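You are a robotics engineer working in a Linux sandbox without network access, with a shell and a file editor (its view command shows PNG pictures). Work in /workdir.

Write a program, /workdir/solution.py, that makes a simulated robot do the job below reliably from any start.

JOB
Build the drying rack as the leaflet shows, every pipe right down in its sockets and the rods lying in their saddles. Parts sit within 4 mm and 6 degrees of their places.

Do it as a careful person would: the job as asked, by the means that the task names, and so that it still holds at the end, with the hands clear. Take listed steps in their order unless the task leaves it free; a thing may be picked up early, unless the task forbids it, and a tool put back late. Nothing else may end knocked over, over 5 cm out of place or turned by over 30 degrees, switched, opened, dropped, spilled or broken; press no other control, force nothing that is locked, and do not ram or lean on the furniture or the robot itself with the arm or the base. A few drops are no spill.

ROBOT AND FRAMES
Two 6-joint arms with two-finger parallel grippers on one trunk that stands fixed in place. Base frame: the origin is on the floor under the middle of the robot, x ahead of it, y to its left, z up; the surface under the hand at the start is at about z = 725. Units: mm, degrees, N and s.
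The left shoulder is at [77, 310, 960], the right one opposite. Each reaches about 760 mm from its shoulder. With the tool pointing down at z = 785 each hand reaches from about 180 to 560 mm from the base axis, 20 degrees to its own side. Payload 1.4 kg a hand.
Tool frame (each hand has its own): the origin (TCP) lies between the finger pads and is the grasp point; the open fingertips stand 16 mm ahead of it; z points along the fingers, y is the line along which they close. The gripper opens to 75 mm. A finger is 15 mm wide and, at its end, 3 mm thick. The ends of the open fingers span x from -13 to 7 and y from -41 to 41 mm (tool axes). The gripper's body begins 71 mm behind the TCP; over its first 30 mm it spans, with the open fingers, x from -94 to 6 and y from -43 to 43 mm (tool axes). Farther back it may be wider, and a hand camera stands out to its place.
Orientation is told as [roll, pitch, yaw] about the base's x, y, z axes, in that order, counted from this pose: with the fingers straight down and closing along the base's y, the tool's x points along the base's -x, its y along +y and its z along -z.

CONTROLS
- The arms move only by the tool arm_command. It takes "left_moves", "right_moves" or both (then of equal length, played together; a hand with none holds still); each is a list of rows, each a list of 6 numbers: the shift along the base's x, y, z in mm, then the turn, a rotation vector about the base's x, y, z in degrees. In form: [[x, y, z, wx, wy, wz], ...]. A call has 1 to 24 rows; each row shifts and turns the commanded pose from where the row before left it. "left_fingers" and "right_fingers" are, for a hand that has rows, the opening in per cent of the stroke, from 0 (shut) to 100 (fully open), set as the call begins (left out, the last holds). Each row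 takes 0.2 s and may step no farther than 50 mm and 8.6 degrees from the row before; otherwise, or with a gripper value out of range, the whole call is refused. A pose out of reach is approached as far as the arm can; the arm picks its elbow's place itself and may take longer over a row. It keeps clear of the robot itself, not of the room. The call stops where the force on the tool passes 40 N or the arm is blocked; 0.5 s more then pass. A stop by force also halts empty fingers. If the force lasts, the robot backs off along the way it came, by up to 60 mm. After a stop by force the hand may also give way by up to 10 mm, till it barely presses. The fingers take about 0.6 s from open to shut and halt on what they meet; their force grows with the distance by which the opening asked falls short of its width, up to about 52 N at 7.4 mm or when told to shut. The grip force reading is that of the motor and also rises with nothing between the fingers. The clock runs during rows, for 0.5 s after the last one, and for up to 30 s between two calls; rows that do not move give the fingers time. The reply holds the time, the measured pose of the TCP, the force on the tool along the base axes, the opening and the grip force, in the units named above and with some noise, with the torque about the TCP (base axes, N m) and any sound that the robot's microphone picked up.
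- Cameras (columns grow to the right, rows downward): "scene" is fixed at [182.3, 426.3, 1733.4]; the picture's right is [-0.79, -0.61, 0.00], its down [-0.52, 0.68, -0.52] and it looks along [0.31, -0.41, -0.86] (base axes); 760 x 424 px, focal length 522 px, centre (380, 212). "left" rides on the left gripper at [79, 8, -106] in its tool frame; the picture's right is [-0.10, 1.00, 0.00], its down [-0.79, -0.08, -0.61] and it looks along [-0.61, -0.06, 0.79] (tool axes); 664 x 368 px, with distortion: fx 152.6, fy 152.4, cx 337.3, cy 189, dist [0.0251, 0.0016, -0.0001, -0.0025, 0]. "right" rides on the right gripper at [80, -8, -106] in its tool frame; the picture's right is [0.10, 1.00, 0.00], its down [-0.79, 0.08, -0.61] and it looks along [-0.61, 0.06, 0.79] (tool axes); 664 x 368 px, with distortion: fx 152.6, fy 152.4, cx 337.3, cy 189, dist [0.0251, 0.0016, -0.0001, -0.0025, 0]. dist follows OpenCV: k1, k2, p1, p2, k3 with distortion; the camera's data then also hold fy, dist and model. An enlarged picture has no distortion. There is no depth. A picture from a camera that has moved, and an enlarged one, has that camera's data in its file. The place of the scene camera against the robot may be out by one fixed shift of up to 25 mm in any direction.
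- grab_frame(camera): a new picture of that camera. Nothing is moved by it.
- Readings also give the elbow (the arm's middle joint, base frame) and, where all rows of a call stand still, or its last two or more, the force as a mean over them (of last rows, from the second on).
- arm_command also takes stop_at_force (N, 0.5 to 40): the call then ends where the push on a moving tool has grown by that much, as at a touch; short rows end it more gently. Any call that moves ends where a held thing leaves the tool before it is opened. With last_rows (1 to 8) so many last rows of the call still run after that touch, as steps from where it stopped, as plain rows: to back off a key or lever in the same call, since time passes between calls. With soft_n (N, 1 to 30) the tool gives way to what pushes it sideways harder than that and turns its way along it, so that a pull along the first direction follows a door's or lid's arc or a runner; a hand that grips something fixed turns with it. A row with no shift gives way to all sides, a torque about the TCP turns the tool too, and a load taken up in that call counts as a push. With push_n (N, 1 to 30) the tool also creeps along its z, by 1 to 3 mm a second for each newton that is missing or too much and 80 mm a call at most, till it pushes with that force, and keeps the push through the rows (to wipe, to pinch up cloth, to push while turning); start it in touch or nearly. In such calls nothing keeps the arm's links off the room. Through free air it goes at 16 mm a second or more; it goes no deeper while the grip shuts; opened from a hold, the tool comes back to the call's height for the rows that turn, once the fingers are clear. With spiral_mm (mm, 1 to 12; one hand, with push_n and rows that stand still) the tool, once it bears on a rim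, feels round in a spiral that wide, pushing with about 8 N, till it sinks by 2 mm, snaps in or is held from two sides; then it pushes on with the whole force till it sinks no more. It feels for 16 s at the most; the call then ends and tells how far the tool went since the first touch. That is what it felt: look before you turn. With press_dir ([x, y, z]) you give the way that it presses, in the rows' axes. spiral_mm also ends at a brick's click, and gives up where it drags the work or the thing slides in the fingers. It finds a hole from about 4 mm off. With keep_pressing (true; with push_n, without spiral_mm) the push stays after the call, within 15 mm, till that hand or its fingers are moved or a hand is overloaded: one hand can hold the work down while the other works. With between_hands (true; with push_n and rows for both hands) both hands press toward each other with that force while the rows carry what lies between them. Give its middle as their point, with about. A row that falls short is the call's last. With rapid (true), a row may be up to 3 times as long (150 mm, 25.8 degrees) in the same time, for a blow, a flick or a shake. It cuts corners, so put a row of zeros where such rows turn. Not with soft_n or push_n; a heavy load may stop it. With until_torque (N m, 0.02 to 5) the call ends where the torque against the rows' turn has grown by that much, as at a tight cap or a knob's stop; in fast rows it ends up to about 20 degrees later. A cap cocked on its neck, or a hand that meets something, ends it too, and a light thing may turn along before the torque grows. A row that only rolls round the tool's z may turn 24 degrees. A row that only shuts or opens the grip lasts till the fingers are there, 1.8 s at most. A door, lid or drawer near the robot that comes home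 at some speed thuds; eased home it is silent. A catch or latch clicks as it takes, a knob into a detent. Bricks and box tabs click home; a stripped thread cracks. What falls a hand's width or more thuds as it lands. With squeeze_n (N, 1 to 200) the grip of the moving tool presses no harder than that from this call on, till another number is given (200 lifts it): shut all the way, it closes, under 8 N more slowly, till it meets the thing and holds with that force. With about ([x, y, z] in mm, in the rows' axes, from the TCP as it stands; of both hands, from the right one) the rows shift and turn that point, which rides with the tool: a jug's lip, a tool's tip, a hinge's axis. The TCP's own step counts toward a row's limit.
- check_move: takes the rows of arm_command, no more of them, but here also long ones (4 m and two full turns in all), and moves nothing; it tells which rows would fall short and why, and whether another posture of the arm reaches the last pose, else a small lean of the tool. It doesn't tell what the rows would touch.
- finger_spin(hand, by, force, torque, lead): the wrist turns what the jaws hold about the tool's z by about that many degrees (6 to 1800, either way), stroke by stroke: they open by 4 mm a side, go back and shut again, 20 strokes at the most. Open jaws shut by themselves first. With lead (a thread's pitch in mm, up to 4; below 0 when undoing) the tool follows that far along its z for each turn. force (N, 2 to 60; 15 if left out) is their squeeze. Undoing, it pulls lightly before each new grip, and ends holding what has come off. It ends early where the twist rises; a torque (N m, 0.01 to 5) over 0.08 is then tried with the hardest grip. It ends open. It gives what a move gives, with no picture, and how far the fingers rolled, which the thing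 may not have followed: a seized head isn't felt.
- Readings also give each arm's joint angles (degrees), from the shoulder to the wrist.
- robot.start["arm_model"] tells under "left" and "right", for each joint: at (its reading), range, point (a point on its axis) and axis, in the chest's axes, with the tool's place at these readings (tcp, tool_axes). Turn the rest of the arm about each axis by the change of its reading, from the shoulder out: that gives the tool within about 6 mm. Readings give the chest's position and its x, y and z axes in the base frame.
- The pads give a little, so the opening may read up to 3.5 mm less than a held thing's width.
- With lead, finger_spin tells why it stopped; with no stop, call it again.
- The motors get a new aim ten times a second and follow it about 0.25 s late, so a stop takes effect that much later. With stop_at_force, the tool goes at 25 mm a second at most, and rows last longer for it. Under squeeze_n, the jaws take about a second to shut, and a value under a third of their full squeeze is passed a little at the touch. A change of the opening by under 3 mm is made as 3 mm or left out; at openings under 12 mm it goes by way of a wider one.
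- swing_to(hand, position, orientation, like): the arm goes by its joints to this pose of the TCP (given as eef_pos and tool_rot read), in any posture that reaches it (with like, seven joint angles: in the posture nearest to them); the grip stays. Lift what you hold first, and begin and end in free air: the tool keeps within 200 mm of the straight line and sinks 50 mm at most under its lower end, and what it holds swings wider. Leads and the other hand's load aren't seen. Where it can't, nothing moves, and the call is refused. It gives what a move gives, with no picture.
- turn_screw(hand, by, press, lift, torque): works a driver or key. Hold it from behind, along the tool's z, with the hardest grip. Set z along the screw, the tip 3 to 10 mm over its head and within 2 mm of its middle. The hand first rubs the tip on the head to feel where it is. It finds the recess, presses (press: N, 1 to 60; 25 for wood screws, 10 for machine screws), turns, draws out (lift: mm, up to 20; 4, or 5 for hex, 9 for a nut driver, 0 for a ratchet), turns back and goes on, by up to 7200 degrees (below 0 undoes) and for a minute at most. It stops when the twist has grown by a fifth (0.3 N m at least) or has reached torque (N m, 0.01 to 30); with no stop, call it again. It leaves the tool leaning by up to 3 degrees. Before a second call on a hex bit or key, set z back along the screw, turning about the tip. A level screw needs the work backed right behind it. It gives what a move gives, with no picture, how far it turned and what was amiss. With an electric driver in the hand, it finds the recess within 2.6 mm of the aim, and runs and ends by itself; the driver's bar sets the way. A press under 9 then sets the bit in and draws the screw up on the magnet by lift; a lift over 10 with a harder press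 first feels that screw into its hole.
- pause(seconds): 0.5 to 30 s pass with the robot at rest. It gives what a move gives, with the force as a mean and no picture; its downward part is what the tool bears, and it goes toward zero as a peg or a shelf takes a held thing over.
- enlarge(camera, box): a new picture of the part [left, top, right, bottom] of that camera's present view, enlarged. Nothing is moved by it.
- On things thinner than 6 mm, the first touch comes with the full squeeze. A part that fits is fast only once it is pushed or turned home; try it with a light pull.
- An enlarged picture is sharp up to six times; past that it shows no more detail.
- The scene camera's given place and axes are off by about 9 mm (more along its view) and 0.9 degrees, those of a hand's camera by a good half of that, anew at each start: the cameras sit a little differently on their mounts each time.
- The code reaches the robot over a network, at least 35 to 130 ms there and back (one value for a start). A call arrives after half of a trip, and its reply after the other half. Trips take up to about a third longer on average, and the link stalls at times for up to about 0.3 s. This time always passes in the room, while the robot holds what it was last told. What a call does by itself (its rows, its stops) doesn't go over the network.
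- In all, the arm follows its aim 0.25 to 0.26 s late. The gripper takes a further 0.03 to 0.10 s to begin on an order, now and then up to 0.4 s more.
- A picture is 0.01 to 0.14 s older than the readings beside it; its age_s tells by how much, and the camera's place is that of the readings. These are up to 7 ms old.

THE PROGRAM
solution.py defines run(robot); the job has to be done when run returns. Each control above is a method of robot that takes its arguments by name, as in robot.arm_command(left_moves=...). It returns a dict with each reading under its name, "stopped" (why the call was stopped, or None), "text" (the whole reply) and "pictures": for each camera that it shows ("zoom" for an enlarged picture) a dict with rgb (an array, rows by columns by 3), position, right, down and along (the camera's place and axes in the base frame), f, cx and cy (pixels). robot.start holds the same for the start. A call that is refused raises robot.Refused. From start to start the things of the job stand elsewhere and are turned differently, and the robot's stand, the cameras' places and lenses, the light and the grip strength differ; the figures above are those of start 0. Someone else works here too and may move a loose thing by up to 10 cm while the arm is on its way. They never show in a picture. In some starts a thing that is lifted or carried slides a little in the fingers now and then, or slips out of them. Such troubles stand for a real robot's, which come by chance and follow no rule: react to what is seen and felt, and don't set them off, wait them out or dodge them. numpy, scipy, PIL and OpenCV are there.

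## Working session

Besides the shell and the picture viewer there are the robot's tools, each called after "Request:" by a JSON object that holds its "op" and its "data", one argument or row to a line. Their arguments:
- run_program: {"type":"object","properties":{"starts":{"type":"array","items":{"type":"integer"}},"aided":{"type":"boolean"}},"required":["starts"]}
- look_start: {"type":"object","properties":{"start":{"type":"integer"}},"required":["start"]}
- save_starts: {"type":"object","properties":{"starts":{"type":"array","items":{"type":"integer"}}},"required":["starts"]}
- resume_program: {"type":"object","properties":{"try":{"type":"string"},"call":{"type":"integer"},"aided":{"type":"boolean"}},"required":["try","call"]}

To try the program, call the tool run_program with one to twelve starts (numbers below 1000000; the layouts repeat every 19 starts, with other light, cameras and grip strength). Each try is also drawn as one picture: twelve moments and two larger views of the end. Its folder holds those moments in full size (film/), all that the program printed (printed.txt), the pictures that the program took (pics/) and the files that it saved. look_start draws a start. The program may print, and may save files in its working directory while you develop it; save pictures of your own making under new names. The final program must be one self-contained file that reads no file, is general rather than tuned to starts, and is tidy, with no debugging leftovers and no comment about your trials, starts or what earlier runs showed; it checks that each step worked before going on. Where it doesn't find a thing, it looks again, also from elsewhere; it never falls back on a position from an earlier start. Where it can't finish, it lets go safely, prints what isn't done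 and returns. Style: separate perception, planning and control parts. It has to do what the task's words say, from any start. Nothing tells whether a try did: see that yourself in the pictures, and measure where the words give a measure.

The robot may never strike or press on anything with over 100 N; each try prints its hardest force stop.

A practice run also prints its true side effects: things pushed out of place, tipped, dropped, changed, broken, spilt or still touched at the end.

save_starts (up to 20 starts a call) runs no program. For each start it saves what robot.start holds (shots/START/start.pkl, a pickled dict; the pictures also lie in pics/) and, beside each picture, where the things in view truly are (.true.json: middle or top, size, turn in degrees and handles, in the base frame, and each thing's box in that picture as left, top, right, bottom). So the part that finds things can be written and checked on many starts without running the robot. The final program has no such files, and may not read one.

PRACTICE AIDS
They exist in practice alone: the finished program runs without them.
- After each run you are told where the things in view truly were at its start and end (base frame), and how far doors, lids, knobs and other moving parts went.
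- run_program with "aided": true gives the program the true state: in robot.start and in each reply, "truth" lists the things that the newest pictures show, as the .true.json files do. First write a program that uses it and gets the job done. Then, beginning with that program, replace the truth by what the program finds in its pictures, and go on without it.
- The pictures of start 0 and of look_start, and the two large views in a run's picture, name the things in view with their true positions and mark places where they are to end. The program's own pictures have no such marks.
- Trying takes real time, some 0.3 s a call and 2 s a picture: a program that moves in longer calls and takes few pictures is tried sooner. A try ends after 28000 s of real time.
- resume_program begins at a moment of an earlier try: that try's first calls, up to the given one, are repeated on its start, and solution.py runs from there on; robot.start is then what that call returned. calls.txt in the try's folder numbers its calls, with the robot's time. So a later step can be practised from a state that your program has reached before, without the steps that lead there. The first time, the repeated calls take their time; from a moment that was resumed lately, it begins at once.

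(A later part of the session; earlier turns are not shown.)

```bash
cd /workdir; cat src/j_control.py src/f_world.py
```

```text
# ======================================================================================
# Control: moves one arm by joint targets, making up for the joints' friction and softness.
# ======================================================================================

class Stopped(Exception):
    """The robot cut a move short."""


class Arm:
    STIFFNESS = np.array([80, 80, 80, 10, 10, 10]) * 1000.0       # N mm per radian
    FRICTION = np.array([0.35, 1.3, 1.0, 0.85, 0.6, 0.6]) * DEG   # how far an aim must lead its joint to move it
    GRAIN = np.array([0.1, 0.14, 0.25, 0.04, 0.03, 0.06]) * DEG   # scatter of a joint's smallest steps
    KICK = np.array([0.92, 1.7, 1.4, 1.15, 1.35, 1.3])            # the least pulse that moves a joint, over its friction
    KICK_GAIN = np.array([0.5, 0.3, 0.8, 0.7, 1.3, 0.8])

    def __init__(self, robot, hand):
        self.robot, self.hand, self.side, self.kin = robot, hand, hand.side, hand.kin
        self.aim, self.friction, self.kick = hand.q.copy(), self.FRICTION, np.tile(self.KICK, (2, 1))
        self.reply = robot.start

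    def take(self, reply):
        self.reply = reply
        self.hand.world.read(reply)

    def send(self, aims, opening=None, **options):
        """Plays joint aims, one a row; steps that are too long are split."""
        rows = []
        for aim in np.clip(aims, *(self.kin.limits + (DEG, -DEG)).T):
            step = difference(self.kin.tool(aim), self.kin.tool(self.aim))
            n = int(max(np.linalg.norm(step[:3]) / 44, np.linalg.norm(step[3:]) / (7.8 * DEG))) + 1
            for q in np.linspace(self.aim, aim, n + 1)[1:]:
                step, self.aim = difference(self.kin.tool(q), self.kin.tool(self.aim)), q
                rows.append([float(v) for v in np.r_[step[:3], step[3:] / DEG]])
        if opening is not None:
            options[self.side + "_fingers"] = float(np.clip(100 * opening / STROKE, 0, 100))
        for i in range(0, len(rows), 24):
            try:
                reply = self.robot.arm_command(**{self.side + "_moves": rows[i:i + 24]}, **options)
                self.take(reply)
                trouble = reply["stopped"] or "out of reach" in reply["text"] and "a pose was out of reach"
            except self.robot.Refused as refusal:
                trouble = f"a move was refused: {refusal}"
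            if trouble:
                self.aim = self.hand.q.copy()
                raise Stopped(trouble)

    def follow(self, path, hold=1, **options):
        """Goes through joint readings, one a row."""
        steps = np.diff([self.hand.q] + list(path), axis=0)
        aims = list(path + self.friction * np.sign(steps) * (np.abs(steps) > 0.03 * DEG))
        self.send(aims + aims[-1:] * hold, **options)

    def travel(self, corners, speed=170.0, **options):
        """Goes through corners in joint space, easing off and on, and learns from where the joints come to rest."""
        fine = np.array([corners[0]] + between(corners, self.hand, 2.0))
        rows = int(len(fine) * 2.0 / (speed * 0.2) * 1.25) + 2
        t = np.linspace(0, 1, rows + 1)[1:]
        t = t - 0.6 * np.sin(2 * np.pi * t) / (2 * np.pi)
        self.follow(fine[np.rint(t * (len(fine) - 1)).astype(int)], hold=2, **options)
        lag = self.aim - self.hand.q
        self.aim = self.hand.q + np.where(np.abs(lag) < 1.7 * self.friction, lag, 1.2 * np.sign(lag) * self.friction)

    def line(self, T, speed=100.0):
        """Joint readings along the straight way to the tool pose T."""
        start = self.hand.pose()
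        d = difference(T, start)
        n = int(max(np.linalg.norm(d[:3]), np.linalg.norm(d[3:]) * 250) / (speed * 0.2)) + 1
        return np.array([self.hand.joints_for(blend(start, T, (i + 1) / n)) for i in range(n)])

    def feel(self):
        """Sways the joints a little to and fro, to learn their friction and their sag in this posture."""
        signs, q = np.array([1, 1, -1, 1, 1, 1]), self.hand.q.copy()
        swing = signs * (self.friction + np.array([0.35, 0.7, 0.9, 0.7, 0.7, 0.7]) * DEG)
        lags = []
        for shares in ((0.5, 1, 1, 0, -0.6, -0.85, -1, -1), (0, 0.6, 0.85, 1, 1)):
            self.send([q + share * swing for share in shares])
            lags.append(self.aim - self.hand.q)
        self.friction = np.clip(signs * (lags[1] - lags[0]) / 2, 0.6 * self.FRICTION, 1.7 * self.FRICTION)
        self.aim = self.aim - np.mean(lags, 0)
        self.kick = np.tile(self.KICK, (2, 1))

    def trim(self, T, weights, tries=12):
        """Brings the tool so close to T that its nudge from there, times weights, is shorter than 1; returns that length.

        Joints stick and then jump, so each try moves only those that are worth it, by a short pulse.
        """
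        for left in range(tries, -1, -1):
            miss = weights @ difference(T, self.hand.pose())
            if np.linalg.norm(miss) < 1 or not left:
                return np.linalg.norm(miss)
            self.pulse(self.cheapest_step(weights @ self.kin.jacobian(self.hand.q + self.hand.offsets), miss))

    def cheapest_step(self, J, miss):
        """The joint step that is expected to leave the least of the miss, given how coarsely each joint steps."""
        effect, best = (J * J).sum(0), (np.inf, None)
        for used in itertools.product((0, 1), repeat=6):
            A = J * used
            step = np.linalg.solve(A.T @ A + np.diag(0.06 * effect + 1e-6), A.T @ miss)
            left = ((miss - A @ step) ** 2).sum() + effect @ (0.06 * step ** 2 + used * self.GRAIN ** 2)
            if any(used) and left < best[0]:
                best = left, step
        return np.clip(best[1], -DEG, DEG)

    def pulse(self, step):
        """Moves joints by small steps: the aim leaps past their friction and falls back to where they are to rest."""
        rest, up = self.hand.q + step, (step > 0).astype(int)
        leap = rest + np.sign(step) * self.kick[up, range(6)] * self.friction + step * self.KICK_GAIN
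        early = np.r_[leap[0], rest[1:]]
        self.send([early] * (2 if step[0] else 1) + [leap, rest, rest])
        short = rest - self.hand.q
        change = np.clip(0.35 * np.sign(step) * short, -0.07 * DEG, 0.07 * DEG) * (1 + self.KICK_GAIN) / self.friction
        self.kick[up, range(6)] += change
        self.kick = np.clip(self.kick, 0.75 * self.KICK, 1.4 * self.KICK)
        self.aim = self.aim - np.where((step == 0) & (np.abs(short) > 0.2 * DEG), 0.6 * short, 0)

    def dip(self, angle):
        """Lowers or raises the tool by the shoulder joint alone, which makes its way exactly known."""
        aims = np.tile(self.hand.q, (5, 1))
        aims[:, 1] += np.sign(angle) * self.friction[1] + angle * np.array([0.3, 0.65, 1, 1, 1])
        self.send(aims)

    def grip(self, opening, rows=4, **options):
        self.send([self.aim] * rows, opening, **options)

    def relax(self):
        self.send([(self.aim + self.hand.q) / 2, self.hand.q])

    def press(self, force, point, wiggle=()):
        """Presses down with a force through a point of the room, while the aims make the excursions in wiggle."""
        q, lever = self.hand.q, point - self.hand.pose()[:3, 3]
        torque = self.kin.jacobian(q + self.hand.offsets).T @ np.r_[-EZ, cross(EZ, lever)] * force
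        aim = q + torque / self.STIFFNESS + np.sign(torque) * self.friction * (0, 1, 0, 0, 0, 0)
        try:
            self.send([(self.aim + aim) / 2, aim, *[aim + excursion for excursion in wiggle], aim])
        except Stopped as stop:
            if "blocked" not in str(stop):
                raise

    def ease_up(self, height):
        """Lifts straight up; first the joints shiver and give way to any socket, so that nothing binds in it."""
        self.relax()
        self.send([self.aim + excursion for excursion in self.shiver()[:6]] + [self.aim])
        self.relax()
        self.follow(self.line(shifted(self.hand.pose(), EZ * height), 20), hold=2)

    def shiver(self):
        """A wiggle that shakes the joints free of their friction."""
        return [(-1) ** k * self.friction * (0.9, 1.05, -1.05, 2, 2, 2) for k in range(10)]

    def rock(self, point, angle):
        """A wiggle that leans the tool round and round about a point."""
        T = pose(-point) @ self.hand.pose()
        leans = [rot(EZ * k * np.pi / 4) @ EX * angle * min(k + 1, 4, 16 - k) / 4 for k in range(16)]
        return [self.hand.joints_for(pose(point, rot(lean)) @ T) - self.hand.q for lean in leans]


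# ======================================================================================
# Perception 2: one Kalman filter over the arms' errors, the cameras' mounts and all poses.
# ======================================================================================

def lever_matrix(r):
    """Takes the nudge of a frame to that of a frame fixed to it at the offset r."""
    A = np.eye(6)
    A[:3, 3:] = [[0, r[2], -r[1]], [-r[2], 0, r[0]], [r[1], -r[0], 0]]
    return A


def both(R):
    return np.kron(np.eye(2), R)


class Body:
    """Something whose pose is known, with an uncertainty, in its parent's frame."""

    def __init__(self, world, shape, T, root, parent=None, kind=None):
        self.world, self.shape, self.T, self.parent, self.kind = world, shape, T, parent, kind
        self.cells, self.seen_from, self.holder = world.add(self, root @ root.T), set(), None

    def pose(self):
        return self.parent.pose() @ self.T if self.parent else self.T

    def jacobian(self):
        H = np.zeros((6, len(self.world.cov)))
        if self.parent:
            above = self.parent.pose()
            H = lever_matrix(above[:3, :3] @ self.T[:3, 3]) @ self.parent.jacobian()
        H[:, self.cells] = both(above[:3, :3]) if self.parent else np.eye(6)
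        return H

    def correct(self, x):
        self.T = nudged(self.T, x)


class Hand:
    """The true pose of a tool: the joint readings plus fixed offsets, a fixed shift that leaves the TCP nearly
    right straight ahead of the shoulder, and a rest that changes with the posture."""

    OFFSETS = np.array([0.4, 0.5, 0.4, 2.7, 1.8, 3.0]) * DEG
    REST = spread(1.2, 0.33)

    def __init__(self, world, start, side):
        self.world, self.side, self.kin, self.parent = world, side, Kinematics(start, side), None
        self.offsets, self.shift, self.rest, self.width = np.zeros(6), np.zeros(3), np.zeros(6), STROKE
        self.q = self.kin.solve(read_pose(start, side))
        ahead = self.kin.solve(pose((450, self.kin.points[0, 1], TABLE + 40), TOOL_DOWN))
        root = np.diag(np.r_[self.OFFSETS, 2, 2, 2.5, np.diag(self.REST)])
        root[6:9, :6] = -self.kin.jacobian(ahead)[:3] * self.OFFSETS
        self.cells = world.add(self, root @ root.T)
        self.read_mount = inv(read_pose(start, side)) @ camera_pose(start["pictures"][side])
        self.camera = Body(world, None, self.read_mount, both(self.read_mount[:3, :3]) @ spread((3.3, 3.3, 9), 0.38), self)
        self.fingers = Body(world, None, np.eye(4), spread(0.1, 0.1), self)

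    def pose(self, q=None):
        return nudged(shifted(self.kin.tool((self.q if q is None else q) + self.offsets), self.shift), self.rest)

    def joint_points(self, q=None):
        return self.kin.chain((self.q if q is None else q) + self.offsets)[2] + self.shift

    def joints_for(self, T):
        """The readings at which the tool truly has the pose T."""
        return self.kin.solve(shifted(nudged(T, -self.rest), -self.shift)) - self.offsets

    def joints_for_many(self, T):
        """Roughly the same for an array of poses, and by how many mm the arm could still stretch."""
        q, stretch = self.kin.solve_many(pose(-self.shift) @ T)
        return q - self.offsets, stretch

    def jacobian(self):
        H = np.zeros((6, len(self.world.cov)))
        H[:, self.cells] = np.hstack([self.kin.jacobian(self.q + self.offsets), np.eye(6)[:, :3], np.eye(6)])
        return H

    def correct(self, x):
        self.offsets, self.shift, self.rest = self.offsets + x[:6], self.shift + x[6:9], self.rest + x[9:]

    def moved_to(self, read):
        q = self.kin.solve(read)
        keep, cells, cov = np.exp(-np.linalg.norm(q - self.q) / 0.8), self.cells[9:], self.world.cov
        self.q, self.rest = q, self.rest * keep
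        cov[cells] *= keep
        cov[:, cells] *= keep
        cov[np.ix_(cells, cells)] += (1 - keep ** 2) * self.REST ** 2


class World:
    """All that is known: the hands, the cameras, and the things on the table."""

    def __init__(self, start):
        self.nodes, self.cov, self.things, self.spare, self.holders = [], np.zeros((0, 0)), [], [], []
        self.base = self.block = None
        self.steps, self.bad_poses, self.origins = rack_steps(), [], {kind: [] for kind in KIT}
        self.table_points = [(*start[side + "_eef_pos"][:2], TABLE + z) for side in ("left", "right") for z in (-99, 99)]
        self.hands = {side: Hand(self, start, side) for side in ("left", "right")}
        self.cameras = {side: hand.camera for side, hand in self.hands.items()}
        self.cameras["scene"] = Body(self, None, camera_pose(start["pictures"]["scene"]), spread(15, 0.8))
        self.right_end, self.back_end = min(-455, start["right_eef_pos"][1] - 60), 0

    def read(self, reply):
        for side, hand in self.hands.items():
            hand.moved_to(read_pose(reply, side))
            hand.width = reply[side + "_width"]

    def new(self, shape, T, root, parent=None, kind=None):
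        body = self.spare.pop() if self.spare else Body(self, shape, T, root)
        body.shape, body.kind, body.seen_from, body.holder = shape, kind, set(), None
        self.put(body, parent, T, root)
        self.things.append(body)
        return body

    def forget(self, body):
        if body.kind and body.holder and len(body.seen_from) > 1:
            self.holders.append((body.holder, body.pose()))
        self.things.remove(body)
        self.spare.append(body)
        self.unseat(body)

    def places(self):
        return list(itertools.chain(*self.steps))

    def present_step(self):
        """The first of the leaflet's steps that has an empty place."""
        return next((step for step in self.steps if not all(place.part for place in step)), None)

    def seat(self, part, place, T):
        """A part has been left in its place, with the pose T in the room."""
        self.put(part, self.base, inv(self.base.pose()) @ T, spread((0.8, 0.8, 2), 0.8))
        place.part = part

    def unseat(self, part):
        for place in self.places():
            if place.part is part:
                place.part = None

    def loose(self, kind=None):
        """The parts that are neither held nor built in."""
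        return [b for b in self.things if b.kind and b.parent is None and kind in (None, b.kind)]

    def held(self, hand):
        return next((b for b in self.things if b.parent is hand), None)

    def lacking(self, views):
        """The kinds of which the kit has more parts than have been seen from so many sides."""
        return [kind for kind, count in KIT.items()
                if sum(b.kind is kind and len(b.seen_from) >= views for b in self.things) < count]

    def doubt(self, body):
        """How body may have moved unseen in its parent's frame: slid in the jaws, rocked in its socket, or been pushed."""
        if isinstance(body.parent, Hand):
            axis = body.T[:3, 2]
            turns = np.array([np.r_[0, 0, 0, EY * 6 * DEG], np.r_[0, 0, 0, axis * (not body.kind.spins) * 6 * DEG]]).T
            slides = np.array([np.r_[axis * 7, 0, 0, 0], np.r_[cross(axis, EY) * 2.5, 0, 0, 0]]).T
            return np.hstack([slides, about(turns, -body.T[:3, 3])])
        return spread((2.5, 2.5, 6), 2.5) if body.parent else spread((9, 9, 3), (1, 1, 5))

    def fixtures(self):
        """The shapes and poses of what stands still. There is room beside and behind whatever lies on the table."""
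        for body in self.things:
            if body.parent is None and len(body.seen_from) > 1:
                corners = apply(body.pose(), body.shape.corners)
                self.right_end = min(self.right_end, corners[:, 1].min() - 58)
                self.back_end = max(self.back_end, corners[:, 0].max() + 25)
        return self.holders + [(b.holder, b.pose()) for b in self.things if b.holder] + [
            (TRUNK, np.eye(4)), (WALL, pose(EY * self.right_end)), (BACK, pose(EX * max(self.back_end, 560)))]

    def mark_table(self):
        """Notes that the table reaches at least as far as what lies on it."""
        for body in self.things:
            if body.parent is None and len(body.seen_from) > 1:
                corners = apply(body.pose(), body.shape.corners * 0.8)[:, :2]
                self.table_points += [(x, y, TABLE + z) for x, y in corners for z in (-99, 99)]

    def over_base(self, part):
        return bool((np.abs(apply(inv(self.base.pose()), part.pose()[:3, 3])[:2]) < BASE.high[:2]).all())

    def overlapped(self, kind, T, skip=()):
        """Whether a part at T would lie inside the table or inside something that is known."""
        P, least = apply(T, 0.85 * kind.balls[:, :3]), 0.4 * kind.balls[:, 3]
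        return P[:, 2].min() < TABLE - 8 or any((b.shape.distance(apply(inv(b.pose()), P)) < least).any()
                                                for b in self.things if b not in skip)

    def add(self, node, cov):
        n = len(self.cov)
        self.cov = np.pad(self.cov, (0, len(cov)))
        self.cov[n:, n:] = cov
        self.nodes.append(node)
        return np.arange(n, len(self.cov))

    @staticmethod
    def relative(frame, body):
        """The pose of body in frame (None is the room), and the Jacobian of its nudges."""
        if frame is None:
            return body.pose(), body.jacobian()
        F, B = frame.pose(), body.pose()
        return inv(F) @ B, both(F[:3, :3].T) @ (body.jacobian() - lever_matrix(B[:3, 3] - F[:3, 3]) @ frame.jacobian())

    def prior(self, frame, body):
        T, H = self.relative(frame, body)
        return T, H @ self.cov @ H.T

    def observe(self, frame, body, T, info, pull=0):
        """Takes in that body was found at T in frame, with this information matrix and left-over gradient."""
        x = np.zeros(len(self.cov))
        for _ in range(3):
            guess, H = self.relative(frame, body)
            PH = self.cov @ H.T
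            gain = PH @ np.linalg.inv(np.eye(6) + info @ H @ PH)
            step = gain @ (info @ (difference(T, guess) + H @ x) + pull) - x
            for node in self.nodes:
                node.correct(step[node.cells])
            x += step
        self.cov = self.cov - gain @ info @ PH.T
        self.cov = (self.cov + self.cov.T) / 2

    def attach(self, body, parent):
        """From now on body moves with parent."""
        T, H = self.relative(parent, body)
        rows = H @ self.cov
        rows[:, body.cells] = rows @ H.T
        self.cov[body.cells], self.cov[:, body.cells] = rows, rows.T
        body.T, body.parent = T, parent
        self.unseat(body)

    def loosen(self, body, root):
        self.cov[np.ix_(body.cells, body.cells)] += root @ root.T

    def put(self, body, parent, T, root):
        """Forgets what was known of body and sets it at T in parent."""
        self.cov[body.cells], self.cov[:, body.cells] = 0, 0
        body.T, body.parent = T, parent
        self.loosen(body, root)

    def take_hold(self, hand, part):
        """The jaws have shut on a part and squared it up between them."""
        self.origins[part.kind].append(part.pose())
        T = inv(hand.pose()) @ part.pose()
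        point = T[:3, 3] - T[:3, 2] * (T[:3, 3] @ T[:3, 2])
        axis = unit(T[:3, 2] * (1, 0, 1))
        R = rot(turn_between(T[:3, 2], axis))
        T = pose(point * (1, 0, 1) + R @ (T[:3, 3] - point), R @ T[:3, :3])
        turns = [np.r_[0, 0, 0, EY * 2 * DEG], np.r_[0, 0, 0, cross(EY, axis) * 0.4 * DEG]]
        turns += [np.r_[0, 0, 0, axis * 3 * DEG]] * (not part.kind.spins)
        if part.holder:
            self.holders.append((part.holder, part.pose()))
        self.put(part, hand, T, np.hstack([spread((1.2, 0.25, 1.2), 0), about(np.array(turns).T, point - T[:3, 3])]))
        self.unseat(part)
        part.holder = None
```

```bash
cd /workdir; cat src/g_eyes.py src/c_parts.py
```

```text
# ======================================================================================
# Perception 3: taking pictures and locating known things in them.
# ======================================================================================

class Eyes:
    def __init__(self, robot, world):
        self.robot, self.world, self.lenses = robot, world, robot.start["pictures"]

    def pixels(self, name, points):
        """Where points of the room lie in a camera's plain picture."""
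        lens, V = self.lenses[name], apply(inv(self.world.cameras[name].pose()), points)
        xy = V[:, :2] / np.maximum(V[:, 2:], 0.3 * np.linalg.norm(V, axis=1, keepdims=True))
        k1, k2 = lens.get("dist", (0, 0))[:2]
        r2 = (xy * xy).sum(1, keepdims=True)
        return lens["f"] * xy * (1 + k1 * r2 + k2 * r2 * r2) + (lens["cx"], lens["cy"])

    def take(self, name, points, margin=8.0):
        """An enlarged picture that holds these points."""
        size = np.array(self.lenses[name]["rgb"].shape[1::-1])
        uv = np.clip(self.pixels(name, points), 0, size)
        half = size * np.clip(((np.ptp(uv, axis=0) + 2 * margin) / size).max(), 1 / 6, 1 if name == "scene" else 0.75) / 2
        middle = np.clip((uv.min(0) + uv.max(0)) / 2, half, size - half)
        box = [int(round(v)) for v in np.r_[middle - half, middle + half]]
        picture = Picture(self.robot.enlarge(camera=name, box=box)["pictures"]["zoom"])
        picture.name = name
        if name in self.world.hands:
            hand = self.world.hands[name]
            hand.moved_to(picture.read @ inv(hand.read_mount))
        return picture

    def blockers(self, name, skip):
        """What may hide things from a camera, in its frame."""
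        back = inv(self.world.cameras[name].pose())
        found = [(body.shape, back @ body.pose(), 1.2) for body in self.world.things if body not in skip]
        for side, hand in self.world.hands.items():
            own = side == name
            if hand.fingers not in skip:
                found.append((gripper_shape(hand.width, not own), back @ hand.pose(), 1.2 if own else 5))
            if not own:
                found.append((arm_shape(hand.joint_points()), back, 10))
        return found

    def fit(self, picture, body, doubt=None):
        """Fits one body, starting from what is known of it; doubt adds to that uncertainty, in its parent's axes."""
        camera = self.world.cameras[picture.name]
        guess, cov = self.world.prior(camera, body)
        far = np.linalg.norm(guess[:3, 3])
        deep = np.r_[unit(guess[:3, 3]) * 0.003 * far, 0, 0, 0]
        noise = spread(0.12 + 0.00015 * far, 0.12) ** 2 + np.outer(deep, deep)
        if doubt is not None:
            doubt = both((guess @ inv(body.T))[:3, :3]) @ doubt
            cov = cov + doubt @ doubt.T
        fit = Fit(picture, body.shape, guess, root_of(cov + noise), self.blockers(picture.name, [body])).solve()
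        soften = np.linalg.inv(np.eye(6) + fit.info @ noise)
        fit.info, fit.pull = soften @ fit.info, soften @ fit.pull
        return fit

    def accept(self, fit, body):
        camera = self.world.cameras[fit.picture.name]
        self.world.observe(camera, body, fit.T, fit.info, fit.pull)
        body.seen_from.add((fit.picture.name, *np.rint(fit.picture.read[:3, 3] / 60)))

    def locate(self, picture, body, least=0.36):
        """Updates what is known of a body. True if it was seen, False if it is missing, None if that is unclear."""
        detail = picture.f / np.linalg.norm(self.world.relative(self.world.cameras[picture.name], body)[0][:3, 3])
        if detail < 0.45:
            return None
        fit = self.fit(picture, body)
        if fit.count >= 25 and not (fit.good(0.6) and fit.weakest > 0.45 and fit.z @ fit.z < 16):
            doubt = self.world.doubt(body)
            moved = self.fit(picture, body, doubt)
            if moved.good(least) and moved.count > 0.7 * fit.count and (
                    moved.score + moved.weakest + 0.004 * (fit.z @ fit.z - moved.z @ moved.z) > fit.score + fit.weakest + 0.12):
                self.world.loosen(body, doubt)
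                fit = moved
        if fit.good(least) or fit.score > 0.58 and fit.count >= 60:
            self.accept(fit, body)
            return True if fit.good(least) and fit.count * fit.score > 22 else None
        return False if detail > 0.58 and fit.count >= (25 if fit.share > 0.6 else 120) else None

    def look(self, name, bodies, points=None, margin=8.0):
        """Locates the bodies in one new picture of them, or of the points; tells for each what locate does."""
        if points is None:
            points = np.vstack([apply(body.pose(), body.shape.corners) for body in bodies])
        picture = self.take(name, points, margin)
        return [self.locate(picture, body) for body in bodies]

    def shown(self, name, points):
        """The share of these points that a camera would see past the arms."""
        camera, lens = self.world.cameras[name].pose(), self.lenses[name]
        uv = self.pixels(name, points)
        clear = (uv > 0).all(1) & (uv < lens["rgb"].shape[1::-1]).all(1)
        for shape, T, margin in self.blockers(name, self.world.things):
            clear &= ~shape.hides(inv(T)[:3, 3], apply(inv(camera @ T), points), margin)
        return clear.mean()

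    def see_fingers(self, side):
        """Finds how a hand's camera sits, from the outline of its fingers."""
        fingers = self.world.hands[side].fingers
        fingers.shape = finger_outline(fingers.parent.width)
        fit = self.fit(self.take(side, apply(fingers.pose(), fingers.shape.corners)), fingers)
        if fit.good(0.5):
            self.accept(fit, fingers)
        return fit.good(0.5)


# ======================================================================================
# Perception 4: searching pictures for things whose places are not known.
# ======================================================================================

class Finder:
    def __init__(self, eyes):
        self.eyes, self.world = eyes, eyes.world

    def scan(self, name, points, kinds=()):
        """Checks all that is known in a new picture of the points, and searches it for the base and for parts of these
        kinds as the kit is laid out. Returns the picture."""
        world, picture = self.world, self.eyes.take(name, points)
        if world.base is None or self.eyes.locate(picture, world.base) is False:
            self.find_base(picture)
        if world.base:
            if world.block and self.eyes.locate(picture, world.block) is False:
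                world.forget(world.block)
                world.block = None
            self.review(picture, world.loose())
            if world.block is None and (LONG in kinds or SHORT in kinds):
                self.find_block(picture)
            self.find_laid_out(picture, [kind for kind in kinds if kind not in (LONG, SHORT)])
        return picture

    def review(self, picture, parts):
        """Locates these parts anew; forgets and returns those that should be plain to see and are not."""
        gone = [part for part in parts if self.eyes.locate(picture, part, 0.33) is False]
        for part in gone:
            self.world.forget(part)
        return gone

    def trials(self, picture, shape, poses, root):
        """Fits of a shape at each of the poses; each with that pose and a spread that lets it lie anywhere."""
        anywhere = np.hstack([root, spread((300, 300, 0), (0, 0, 30))])
        return [(self.trial(picture, shape, T, root), T, anywhere) for T in poses]

    def sweep(self, picture, height, tolerance):
        return Sweep(picture, self.world.cameras[picture.name].pose(), height, tolerance)

    def trial(self, picture, shape, T, root):
        body = self.world.new(shape, T, root)
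        fit = self.eyes.fit(picture, body)
        self.world.forget(body)
        return fit

    def best_trial(self, picture, shape, period):
        poses = self.sweep(picture, TABLE, 8).poses(shape, np.eye(4), period, WORK_AREA, 3)
        trials = self.trials(picture, shape, poses, spread((12, 12, 0), (0, 0, 3)))
        return max([t for t in trials if t[0].good(0.55) and t[0].share > 0.45], key=lambda t: t[0].score, default=None)

    def find_base(self, picture):
        world, base = self.world, self.world.base
        things, world.things = world.things, [b for b in world.things if not base or base not in (b, b.parent)]
        found, world.things = self.best_trial(picture, BASE, np.pi), things
        if found:
            fit, T, root = found
            if base is None:
                base = world.base = world.new(BASE, T, root)
            if T[:3, 0] @ base.T[:3, 0] < 0:
                T, fit.T = [X @ pose(R=rot(EZ * np.pi)) for X in (T, fit.T)]
            world.put(base, None, T, root)
            self.eyes.accept(fit, base)

    def find_block(self, picture):
        """Searches for the block with its pipes, and takes each pipe to be on its peg until a picture denies it."""
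        world, found = self.world, self.best_trial(picture, FULL_BLOCK, 2 * np.pi)
        if found:
            fit, T, root = found
            block = world.new(BLOCK, T, root)
            self.eyes.accept(fit, block)
            pipes = [world.new(kind.shape, peg, spread((0.7, 0.7, 0.5), (0.7, 0.7, 0)), block, kind)
                     for kind, peg in PEGS if not world.overlapped(kind, block.T @ peg)]
            for pipe in pipes:
                world.attach(pipe, None)
            gone = self.review(picture, pipes)
            if len(gone) < 2:
                world.block, block.holder = block, PEG_ROWS
            else:
                for body in {block, *pipes} - {*gone}:
                    world.forget(body)

    def find_laid_out(self, picture, kinds):
        """Searches a picture for more parts of these kinds, lying as the kit is laid out."""
        world, camera, trials = self.world, self.world.cameras[picture.name].pose(), []
        for kind in kinds:
            rest, count = kind.rests[0], 4 + len(world.loose(kind))
            poses = self.sweep(picture, TABLE + rest.T[2, 3], 6).poses(kind.shape, rest.T, rest.period, WORK_AREA, count)
            poses = [T for T in poses if not world.overlapped(kind, T)]
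            trials += [(*trial, kind) for trial in self.trials(picture, kind.shape, poses, spread((7, 7, 1), (1, 1, 3)))]
        for fit, T, root, kind in sorted(trials, key=lambda trial: -trial[0].merit()):
            if fit.good(0.4) and fit.share > 0.6 and fit.coloured_like(kind) and not world.overlapped(kind, camera @ fit.T):
                part = world.new(kind.shape, T, root, None, kind)
                part.holder = kind.rests[0].holder
                self.eyes.accept(fit, part)

    def stray_poses(self, picture, kind, near, places):
        """Poses that match a picture's unexplained edges: on the table or on low things, or, near a point, on the rack."""
        world, close = self.world, near[:2] + np.array([[-130], [130]])
        blockers, poses = self.eyes.blockers(picture.name, [world.base, world.block]), []
        searches = [(rest, TABLE + 10 + rest.T[2, 3], [(close, 4), (WORK_AREA, 4)]) for rest in kind.rests if rest.bare]
        if kind not in (LONG, SHORT):
            searches += [(kind.rests[0], height, [(close, 3)]) for height in [TABLE + 50] + [T[2, 3] for T in places[:1]]]
        for rest, height, areas in searches:
            sweep = self.sweep(picture, height, 6)
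            sweep.mask(blockers)
            for T in itertools.chain(*[sweep.poses(kind.shape, rest.T, rest.period, *area) for area in areas]):
                if all(np.abs((T - X)[:3] * (15, 15, 15, 1)).max() > 5 for X in poses):
                    poses.append(T)
        return poses

    def sightings(self, picture, kind, near):
        """Where a picture seems to show a stray part, best first: each a pose in the room and its spread."""
        world, camera = self.world, self.world.cameras[picture.name].pose()
        places = [world.base.pose() @ place.T for place in world.present_step() or [] if place.kind is kind and not place.part]
        fits = [self.trial(picture, kind.shape, T, spread(4, 3)) for T in places + world.origins[kind][-1:]]
        fits += [self.trial(picture, kind.shape, T, spread((7, 7, 9), (6, 6, 3)))
                 for T in self.stray_poses(picture, kind, near, places)]
        found = []
        for fit in sorted(fits, key=lambda fit: -fit.merit() - 0.2 * fit.share):
            T = camera @ fit.T
            sight = unit(T[:3, 3] - camera[:3, 3])
            taken = [X for X, _ in found] + [body.pose() for body in world.things if body.kind is kind]
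            if (fit.shows(kind, 0.9) and not world.overlapped(kind, shifted(T, EZ * 4))
                    and all(np.linalg.norm(cross((T - X)[:3, 3], sight)) > 10 for X in taken)):
                found.append((T, np.c_[spread(4, 4), np.r_[sight * 14, 0, 0, 0]]))
        return found

    def witness(self, name, part):
        """Tells whether a new picture clearly shows a part that may be a mere likeness; None if it is hidden."""
        picture = self.eyes.take(name, square(part.pose()[:3, 3], part.kind.half + 60))
        self.eyes.locate(picture, self.world.base)
        fit = self.eyes.fit(picture, part)
        if fit.count < 25 or fit.share < 0.4:
            return None
        clear = fit.shows(part.kind)
        if clear:
            self.eyes.accept(fit, part)
        return clear and not self.world.overlapped(part.kind, shifted(part.pose(), EZ * 2), [part])


# ======================================================================================
# The kit and the gripper.  Every loose part has its origin in its middle and z along the
# cylinder by which it is gripped; a rail's x points up, toward its saddles.
# ======================================================================================

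TABLE = 725.0
BOARD = 20.0                      # thickness of the base board, on which the long pipes bottom out
SOCKET = 20.0                     # depth of every socket
CORNER_X, CORNER_Y = 120.0, 80.0  # the base's sockets, from its middle
PIPE_R, BORE_R, HUB_R, ROD_R, CAP_R = 10.65, 7.7, 14.58, 7.0, 10.4
RAIL_AXIS = 22.0                  # height of a rail's bar over its feet
SADDLE_Y, SADDLE_UP = 40.0, 21.0  # a seated rod's axis, from the middle of a rail's bar
LEVEL = pose(R=np.array([EZ, EY, -EX]).T)   # lays a part's z along x, with its own x up


# Colours, as ranges of the brightness against the picture's white and of the logarithm of red over blue.
WHITE, GREY = ((0.55, 9), (-0.45, 0.45)), ((0.05, 0.7), (-0.8, 0.4))
WOOD, TEAL = ((0.2, 9), (0.35, 9)), ((0, 9), (-9, 0))


class Rest:
    """A stable pose over the table, and the turn about the vertical after which it repeats. It is bare if the part
    lies on the table itself; holder is the shape of what else holds it so, if that comes with the part."""

    def __init__(self, T, period, bare=True, holder=None):
        self.T, self.period, self.bare, self.holder = T, period, bare, holder


class Kind:
    """A sort of part. colours are those of its middle and of any end caps; its first rest is the one in which the kit is
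    laid out; spots are the places along z to grip it at, and twins the turns after which it looks the same.
    merit is what a fit must reach to tell such a part from other things; a plain shape needs more."""

    def __init__(self, name, shape, colours, radius, half, rests, spots, spins):
        self.name, self.shape, self.colours, self.radius, self.half = name, shape, colours, radius, half
        self.rests, self.spots, self.spins = rests, spots, spins
        self.merit = 0.54 if len(shape.solids) == 1 else 0.44
        self.twins = np.array([pose(R=rot(EZ * spin * DEG) @ rot(EX * flip)) for flip in (0, np.pi)
                               for spin in (range(0, 360, 10) if spins else [0])])
        tubes = [s for s in shape.solids if isinstance(s, Tube)]
        self.balls = np.array([(*p, s.radius, 10) for s in tubes for p in np.linspace(s.a, s.b, int(s.length / 14) + 2)])


def pipe_kind(name, length, colour):
    h = length / 2
    shape = Shape(Tube((0, 0, -h), (0, 0, h), PIPE_R, bores=(BORE_R, BORE_R), bright=colour is WHITE))
    rests = [Rest(pose((0, 0, h + 12)), 0, False), Rest(pose((0, 0, h)), 0), Rest(shifted(LEVEL, EZ * PIPE_R), np.pi)]
    return Kind(name, shape, [colour], PIPE_R, h, rests, (h - 14, h - 22, h - 32, 0), True)


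def rail_kind(name, tee):
    solids = [Tube((0, 0, -53.3), (0, 0, 53.3), PIPE_R, (False, False), bright=tee)]
    for s in (-1, 1):
        z = s * CORNER_Y
        solids.append(Tube((0, 0, z), (0, 0, s * 53.3), 13.25, (False, True), bright=tee))
        if tee:
            solids.append(Tube((-RAIL_AXIS, 0, z), (RAIL_AXIS, 0, z), HUB_R, bores=(11, 11), bright=1))
        else:
            solids += [Tube((-RAIL_AXIS, 0, z), (0, 0, z), HUB_R, (True, False), (11, 0)), Ball((0, 0, z), 15)]
        for wall in (s * SADDLE_Y - 11.1, s * SADDLE_Y + 8.7):
            solids.append(Box((11, -7.3, wall), (28, 7.3, wall + 2.4)))
    on_side = shifted(LEVEL @ pose(R=rot(EZ * np.pi / 2)), EZ * HUB_R)
    rests = [Rest(shifted(LEVEL, EZ * RAIL_AXIS), np.pi), Rest(on_side, 2 * np.pi)]
    return Kind(name, Shape(*solids), [WHITE if tee else GREY], PIPE_R, CORNER_Y + HUB_R, rests, (0, 15), False)


def rod_kind():
    solids = [Tube((0, 0, -131), (0, 0, 131), ROD_R, (False, False), bright=2)]
    for s in (-1, 1):
        solids += [Tube((0, 0, s * 131), (0, 0, s * 138.5), CAP_R),
                   Tube((0, 0, s * 138.5), (0, 0, s * 142), 7.6, (False, True), sides=False)]
    cradle = Shape(Box((-23, -22, -76), (-16, 22, 76)), *[Box((-23, -22, z - 7), (2, 22, z + 7)) for z in (-62, 62)])
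    rests = [Rest(shifted(LEVEL, EZ * 23), np.pi, False, cradle), Rest(shifted(LEVEL, EZ * CAP_R), np.pi)]
    return Kind("rod", Shape(*solids), [WOOD, TEAL], ROD_R, 142.0, rests, (0, 20, 35, 90), True)


def base_shape():
    solids = [Box((-149.2, -109.2, 0), (149.2, 109.2, BOARD))]
    for x in (-CORNER_X, CORNER_X):
        for y in (-CORNER_Y, CORNER_Y):
            solids += [Tube((x, y, BOARD), (x, y, 23.3), 25.05, (False, True), sides=False, bright=1),
                       Tube((x, y, 23.3), (x, y, BOARD + SOCKET), HUB_R, (False, True), (0, 10.8), bright=1)]
    return Shape(*solids)


LONG, SHORT = pipe_kind("long pipe", 115, WHITE), pipe_kind("short pipe", 85, GREY)
TEE, ELBOW, ROD = rail_kind("tee rail", 1), rail_kind("elbow rail", 0), rod_kind()
KIT = {LONG: 4, SHORT: 4, TEE: 2, ELBOW: 2, ROD: 4}
BASE = base_shape()
# The block on whose pegs the pipes come: each pipe's kind and pose, the block alone, with the pipes, and its pegs.
PEGS = [(kind, pose((x, y, 12 + kind.half))) for kind, xs in ((LONG, (30, 90)), (SHORT, (-90, -30)))
        for x in xs for y in (-28, 28)]
BLOCK = Shape(Box((-114.7, -49.7, 0), (114.7, 49.7, 12)))
FULL_BLOCK = Shape(*BLOCK.solids, *[Tube(T[:3, 3] - EZ * kind.half, T[:3, 3] + EZ * kind.half, PIPE_R, bores=(0, BORE_R),
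                                         bright=kind is LONG) for kind, T in PEGS])
PEG_ROWS = Shape(*[Tube(T[:3, 3] - EZ * kind.half, T[:3, 3] - EZ * (kind.half - 22), 7) for kind, T in PEGS])
TRUNK = Shape(Box((-200, -400, 0), (125, 400, 930)))
# Kept out of: the low wall by the table's right end, and the leaning leaflet and the stores behind the kit.
WALL = Shape(Box((-400, -400, 0), (1200, 0, 1180)))
BACK = Shape(Hull([(x, y, TABLE + z) for x, z in ((0, 0), (170, 260), (500, 260), (500, 0)) for y in (-900, 900)]))
WORK_AREA = np.array([(150, -700), (800, 700)])

STROKE = 75.0


def finger_outline(width):
    """The fingers' silhouette as the hand's own camera sees it, in the tool frame."""
    corners = [(-40.7, 0, -30), (-24.2, 0, -3), (-7.8, 0, 17.9), (4.7, 0, 17.9), (4.7, 2.5, 17.9), (5.5, 7, -11),
               (5.5, 21.1, -45)]
    return Shape(*[Outline([(x, s * (width / 2 + y + 0.43), z) for x, y, z in corners], (0, s * (width / 2 + 3), -15))
                   for s in (-1, 1)])


def gripper_shape(width, with_camera):
    """What of the gripper hides things from a camera."""
    tip = [(-8, 0, 18), (5, 0, 18), (5, 3, 18), (-29, 0, -11), (6, 0, -11), (6, 7, -11), (-29, 7, -11)]
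    root = tip[3:] + [(6, 0, -72), (6, 27, -58), (6, 27, -72), (-62, 0, -72), (-62, 27, -72)]
    solids = [Hull([(x, s * (width / 2 + y), z) for x, y, z in piece]) for s in (-1, 1) for piece in (tip, root)]
    solids += [Box((-94, -45, -101), (6, 45, -63)), Tube((-43, 0, -100), (-43, 0, -200), 33)]
    return Shape(*solids, *[Ball((86, 0, -115), 22), Tube((0, 0, -120), (80, 0, -120), 8)] * with_camera)


def arm_shape(joints):
    """The links between the joints' points."""
    return Shape(*[Tube(a, b, 34) for a, b in zip(joints[1:4], joints[2:5])], *[Ball(p, 46) for p in joints[1:5]])


def gripper_balls(width, side):
    """Balls [x, y, z, radius, room wanted] that fill the fingers, the body and the camera, in the tool frame."""
    rows = [(16, (-6.5, -1.5, 3.5), 1.8), (8, (-13, -5, 3), 2.3), (-2, (-21, -9, 2.5), 3.0), (-14, (-27, -13, 1), 4.3),
            (-30, (-33, -17, -2), 7.5), (-50, (-42, -24, -6), 11.5)]
    balls = [(x, s * (width / 2 + r), z, r, 2.5 + r / 2) for z, xs, r in rows for x in xs for s in (-1, 1)]
    balls += [(x, y, -84, 19, 12) for x in (-76, -44, -12) for y in (-27, 0, 27)]
    balls += [(x, y, z, 8, 12) for x in (-87, -1) for y in (-38, 38) for z in (-74, -94)]
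    balls += [(-43, 0, z, 36, 12) for z in (-125, -160, -195)]
    lens = 8 if side == "left" else -8
    balls += [(86, lens, -115, 19, 10), (60, lens * 0.7, -120, 9, 10), (38, lens * 0.4, -122, 9, 10), (16, 0, -125, 9, 10)]
    return np.array(balls, float)


class Place:
    """Where a part belongs, in the base's frame: its pose, the points at which it enters what carries it,
    the places of those carriers (None is the base), and how deep it goes in."""

    def __init__(self, kind, T, mouths, carriers, depth):
        self.kind, self.T, self.mouths, self.carriers, self.depth = kind, T, np.array(mouths, float), carriers, depth
        self.part, self.home = None, T

    def holds(self, T):
        """Whether a part at T sits in this place, as nearly as a picture can tell."""
        miss = difference(T, self.home)
        tilt = turn_between(T[:3, 2], self.home[:3, 2]) if self.kind.spins else miss[3:]
        return bool(np.abs(miss[:3]).max() < 4.5 and np.linalg.norm(tilt) < 5 * DEG)


def rack_steps():
    """The leaflet's steps, each a list of places."""
    xs, ys = (-CORNER_X, CORNER_X), (-CORNER_Y, CORNER_Y)
    steps, floor, rails = [], BOARD, {x: None for x in xs}
    for pipe, rail in ((LONG, TEE), (SHORT, ELBOW)):
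        top = floor + 2 * pipe.half
        bar = top - SOCKET + RAIL_AXIS
        pipes = {(x, y): Place(pipe, pose((x, y, floor + pipe.half)), [(x, y, floor + SOCKET)], [rails[x]], SOCKET)
                 for x in xs for y in ys}
        rails = {x: Place(rail, flat_pose(x, 0, bar, np.pi / 2) @ LEVEL, [(x, y, top) for y in ys],
                          [pipes[x, y] for y in ys], SOCKET) for x in xs}
        rods = [Place(ROD, shifted(LEVEL, (0, y, bar + SADDLE_UP)), [(x, y, bar + 28) for x in xs], list(rails.values()), 14)
                for y in (-SADDLE_Y, SADDLE_Y)]
        steps += [list(pipes.values()), list(rails.values()), rods]
        floor = bar + RAIL_AXIS - SOCKET
    return steps
```

```bash
cd /workdir; grep -n "def good" -A42 src/e_vision.py; cat src/d_kin.py; cat tmp/ed.py tmp/st.py; cat tmp/t13.py
```

```text
130:    def good(self, least=0.4):
131-        return self.count >= 25 and self.score >= least and self.weakest >= least / 2
132-
133-    def merit(self):
134-        return 0.75 * self.score + 0.25 * self.weakest
135-
136-    def shows(self, kind, share=1.0):
137-        """Whether this is a part of that kind; the clearer its shape, the more shade is allowed. share lowers the bar."""
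138-        return (self.good(0.38) and self.share > 0.35 and self.merit() > share * kind.merit
139-                and self.coloured_like(kind, np.clip((self.merit() - kind.merit) / 0.12, 0, 1)))
140-
141-    def coloured_like(self, kind, slack=0.0):
142-        facing = unit(inv(self.T)[:3, 3] * (1, 1, 0))
143-        patches = [(np.linspace(0.05, 0.7, 10), kind.radius), (np.linspace(0.945, 0.965, 3), CAP_R)]
144-        for ((dark, light), (blue, red)), (along, radius) in zip(kind.colours, patches):
145-            skin = apply(self.T, np.r_[-along, along][:, None] * EZ * kind.half + facing * radius)
146-            u, v = np.rint(self.picture.project(self.visible(skin, -1))).astype(int).T
147-            rgb = self.picture.level[v, u]
148-            brightness, hue = rgb.mean(1), np.log(rgb[:, 0] / rgb[:, 2])
149-            right = (dark * (1 - 0.5 * slack) < brightness) & (brightness < light)
150-            right &= (blue - 0.2 * slack < hue) & (hue < red + 0.2 * slack)
151-            if right.sum() <= 0.6 * len(rgb):
152-                return False
153-        return True
154-
155-    def samples(self, T, border=-3, spacing=5.0):
156-        """Visible edge samples: points from the shape's origin in camera axes, tangents, normals, brightness;
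157-        and what share of all its samples they are."""
158-        pic, eye = self.picture, inv(T)[:3, 3]
159-        e = self.shape.edges(eye, np.clip(spacing * np.linalg.norm(eye) / pic.f, 1.5, 6))
160-        E = np.hstack([apply(T, e[:, :3]), e[:, 3:6] @ T[:3, :3].T, e[:, 6:9] @ T[:3, :3].T, e[:, 9:]])
161-        E = self.visible(E, border)
162-        uv = pic.project(E[:, :3])
163-        tangent = unit(pic.project(E[:, :3] + 0.1 * E[:, 3:6]) - uv)
164-        normal = np.c_[-tangent[:, 1], tangent[:, 0]]
165-        normal *= np.where(((pic.project(E[:, :3] + 0.1 * E[:, 6:9]) - uv) * normal).sum(1) < 0, -1, 1)[:, None]
166-        return E[:, :3] - T[:3, 3], E[:, 3:6], normal, E[:, 9], len(E) / max(len(e), 1)
167-
168-    def refine(self, z, reaches):
169-        """Gauss-Newton on the distances to nearby edges, from the prior's coordinates z."""
170-        pic = self.picture
171-        for reach in reaches:
172-            T = nudged(self.guess, self.root @ z)
# ======================================================================================
# Kinematics of one arm, from the model that the robot gives.
# ======================================================================================

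TOOL_DOWN = np.diag([-1.0, 1.0, -1.0])


def read_pose(reply, side):
    roll, pitch, yaw = np.array(reply[side + "_tool_rot"]) * DEG
    return pose(reply[side + "_eef_pos"], rot(EZ * yaw) @ rot(EY * pitch) @ rot(EX * roll) @ TOOL_DOWN)


def spun(v, axis, angle):
    """Vectors v turned about unit axes by an array of angles."""
    c, s = np.cos(angle)[..., None], np.sin(angle)[..., None]
    return v * c + cross(axis + 0 * c, v + 0 * c) * s + axis * (axis * v).sum(-1, keepdims=True) * (1 - c)


def angle_about(a, b, axis):
    """The turn about axis that takes a toward b."""
    a, b = a - axis * (a * axis).sum(-1, keepdims=True), b - axis * (b * axis).sum(-1, keepdims=True)
    a, b = np.broadcast_arrays(a, b)
    return np.arctan2((cross(a, b) * axis).sum(-1), (a * b).sum(-1))


class Kinematics:
    """A base joint, three parallel joints, and two wrist joints whose axes cross."""

    def __init__(self, start, side):
        model = start["arm_model"][side]
        chest = pose(start["chest position"], np.array(start["chest axes"]).T)
        self.used = np.flatnonzero(np.linalg.norm(model["axis"], axis=1) > 0.5)
        self.q0, self.limits = np.array(model["at"])[self.used] * DEG, np.array(model["range"])[self.used] * DEG
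        self.usable = self.limits + np.outer((0, 0, 22, 0, 10, 0), (DEG, -DEG))   # not stretched out, not folded up
        self.usable[0, 1] = 68 * DEG                                               # nor across the chest
        self.points = apply(chest, np.array(model["point"])[self.used])
        self.axes = unit(np.array(model["axis"])[self.used] @ chest[:3, :3].T)
        self.home = chest @ pose(model["tcp"], orthonormal(np.array(model["tool_axes"]).T))
        self.wrist = self.points[5] + self.axes[5] * ((self.points[4] - self.points[5]) @ self.axes[5])

    def chain(self, q):
        """The tool's pose, and each joint's axis and point."""
        T, axes, points = np.eye(4), np.zeros((6, 3)), np.zeros((6, 3))
        for i in range(6):
            axes[i], points[i] = T[:3, :3] @ self.axes[i], apply(T, self.points[i])
            R = rot(self.axes[i] * (q[i] - self.q0[i]))
            T = T @ pose(self.points[i] - R @ self.points[i], R)
        return T @ self.home, axes, points

    def tool(self, q):
        return self.chain(q)[0]

    def jacobian(self, q):
        T, axes, points = self.chain(q)
        return np.vstack([cross(axes, T[:3, 3] - points).T, axes.T])

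    def solve_many(self, T):
        """Elbow-up joint angles for an array of tool poses, and by how many mm the arm could still stretch."""
        a, p, n = self.axes, self.points, self.axes[1]
        D = T @ inv(self.home)
        R, wrist = D[..., :3, :3], D[..., :3, :3] @ self.wrist + D[..., :3, 3]
        d1 = angle_about(self.wrist - p[0], wrist - p[0], a[0])
        wrist, last, fifth = spun(wrist - p[0], a[0], -d1) + p[0], spun(R @ a[5], a[0], -d1), spun(R @ a[4], a[0], -d1)
        axis5 = unit(cross(n + 0 * last, last)) * np.sign(cross(n, a[5]) @ a[4])
        pitch = angle_about(a[4], axis5, n)
        d5, d6 = angle_about(a[5], spun(last, n, -pitch), a[4]), angle_about(axis5, fifth, last)
        reach = wrist - spun(self.wrist - p[3], n, pitch) - p[1]
        upper, fore = p[2] - p[1], p[3] - p[2]
        lu, lf, far = np.linalg.norm(upper), np.linalg.norm(fore), np.linalg.norm(reach, axis=-1)
        bend0 = angle_about(upper, fore, n)
        d3 = np.sign(bend0) * np.arccos(np.clip((far ** 2 - lu ** 2 - lf ** 2) / (2 * lu * lf), -1, 1)) - bend0
        d2 = angle_about(upper + spun(fore, n, d3), reach, n)
        q = self.q0 + np.stack([d1, d2, d3 * (a[2] @ n), (pitch - d2 - d3) * (a[3] @ n), d5, d6], -1)
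        middle = self.limits.mean(1)
        return middle + wrap(q - middle), lu + lf - far

    def solve(self, T):
        q, stretch = self.solve_many(T)
        if stretch > 2:
            q = q + np.linalg.lstsq(self.jacobian(q), difference(T, self.tool(q)), rcond=1e-6)[0]
        return q


import os; os.chdir('/workdir')
def sub(f,a,b):
    s=open(f).read(); assert s.count(a)==1,(f,s.count(a),a); open(f,'w').write(s.replace(a,b))
def cut(f,a,b,new):
    s=open(f).read(); i=s.index(a); j=s.index(b,i); open(f,'w').write(s[:i]+new+s[j:])
import sys,os
os.chdir('/tmp')
import glob
for _f in sorted(glob.glob('/workdir/src/[a-y]_*.py')): exec(compile(open(_f).read(),_f,'exec'))
_src=open('/workdir/tmp/dev.py').read()
import pickle,time
np.set_printoptions(precision=2,suppress=True,linewidth=200)
U6=np.r_[1,1,1,DEG,DEG,DEG]
_W=[None]
exec(_src[_src.index('def _known'):_src.index('_JOB=[None]')])
class _U2(_U):
    def find_class(self,m,n): return globals()[n] if m in('solution','__main__','program') and n in globals() else super().find_class(m,n)
def load(p):
    job=_U2(open('/workdir/runs/'+p,'rb')).load()[0]
    for h in job.world.hands.values():
        h.kin.usable=h.kin.limits+np.outer((0,0,22,0,10,0),(DEG,-DEG));h.kin.usable[0,1]=68*DEG
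    for b in job.world.things:
        b.shape.length_axis=np.argmax(b.shape.high-b.shape.low)
    if not hasattr(job.world,'origins'): job.world.origins={k:[] for k in KIT}
    return job
import json
def picture(run,n,world=None):
    f=sorted(glob.glob(f'/workdir/runs/{run}/pics/*zoom*.png'))[n-1];d=json.load(open(f[:-4]+'.json'));d['rgb']=cv2.imread(f)[...,::-1].copy()
    return d
from lib import *
for n in map(int,sys.argv[1:]):
    st=pickle.load(open(f'/workdir/shots/{n}/start.pkl','rb'));w=World(st);fill_world(w,load_truth(n));w.mark_table()
    for s,h in w.hands.items(): h.q=np.array([50 if s=='left' else -50,10,90,60,90,0])*DEG*(-1,1,1,1,1,1)
    out=f'{n}:';t=time.time();last=None
    while w.present_step():
        st=w.present_step();m=next_move(w,st);kind=st[0].kind
        if kind in (TEE,ELBOW):
            if st is not last:
                out+=' | '+kind.name[:3]
                far=max(st,key=lambda p:(w.base.pose()@p.T)[0,3]);d=cheapest_move(w,kind,[(p,p.pose(),0) for p in w.loose(kind)],far)
                out+=f' far{(w.base.pose()@far.T)[:2,3].round().astype(int)} direct {d.side and d.side[0]}{d.cost:.1f};'
            q=np.degrees(w.hands[m.side].joints_for(w.base.pose()@m.place.T@m.grip));q2=np.degrees(w.hands[m.side].joints_for(w.base.pose()@m.place.T@kind.twins[1]@m.grip))
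        last=st
        h=w.hands[m.side];q=h.q;h.q=h.joints_for(m.part.pose()@m.grip);par=m.part.parent;w.take_hold(h,m.part);h.q=q
        if kind in (TEE,ELBOW):
            f=held_at(w,m.part,w.base.pose()@m.place.T)
            out+=f' {"*" if par else ""}{m.side[0]}{m.cost:.1f}(q3 {np.degrees(h.joints_for(f[1])[2]):.0f},L{np.degrees(np.arccos(-f[1][2,2])):.0f})'
        w.seat(m.part,m.place,w.base.pose()@m.place.T)
    print(out,flush=True)
```

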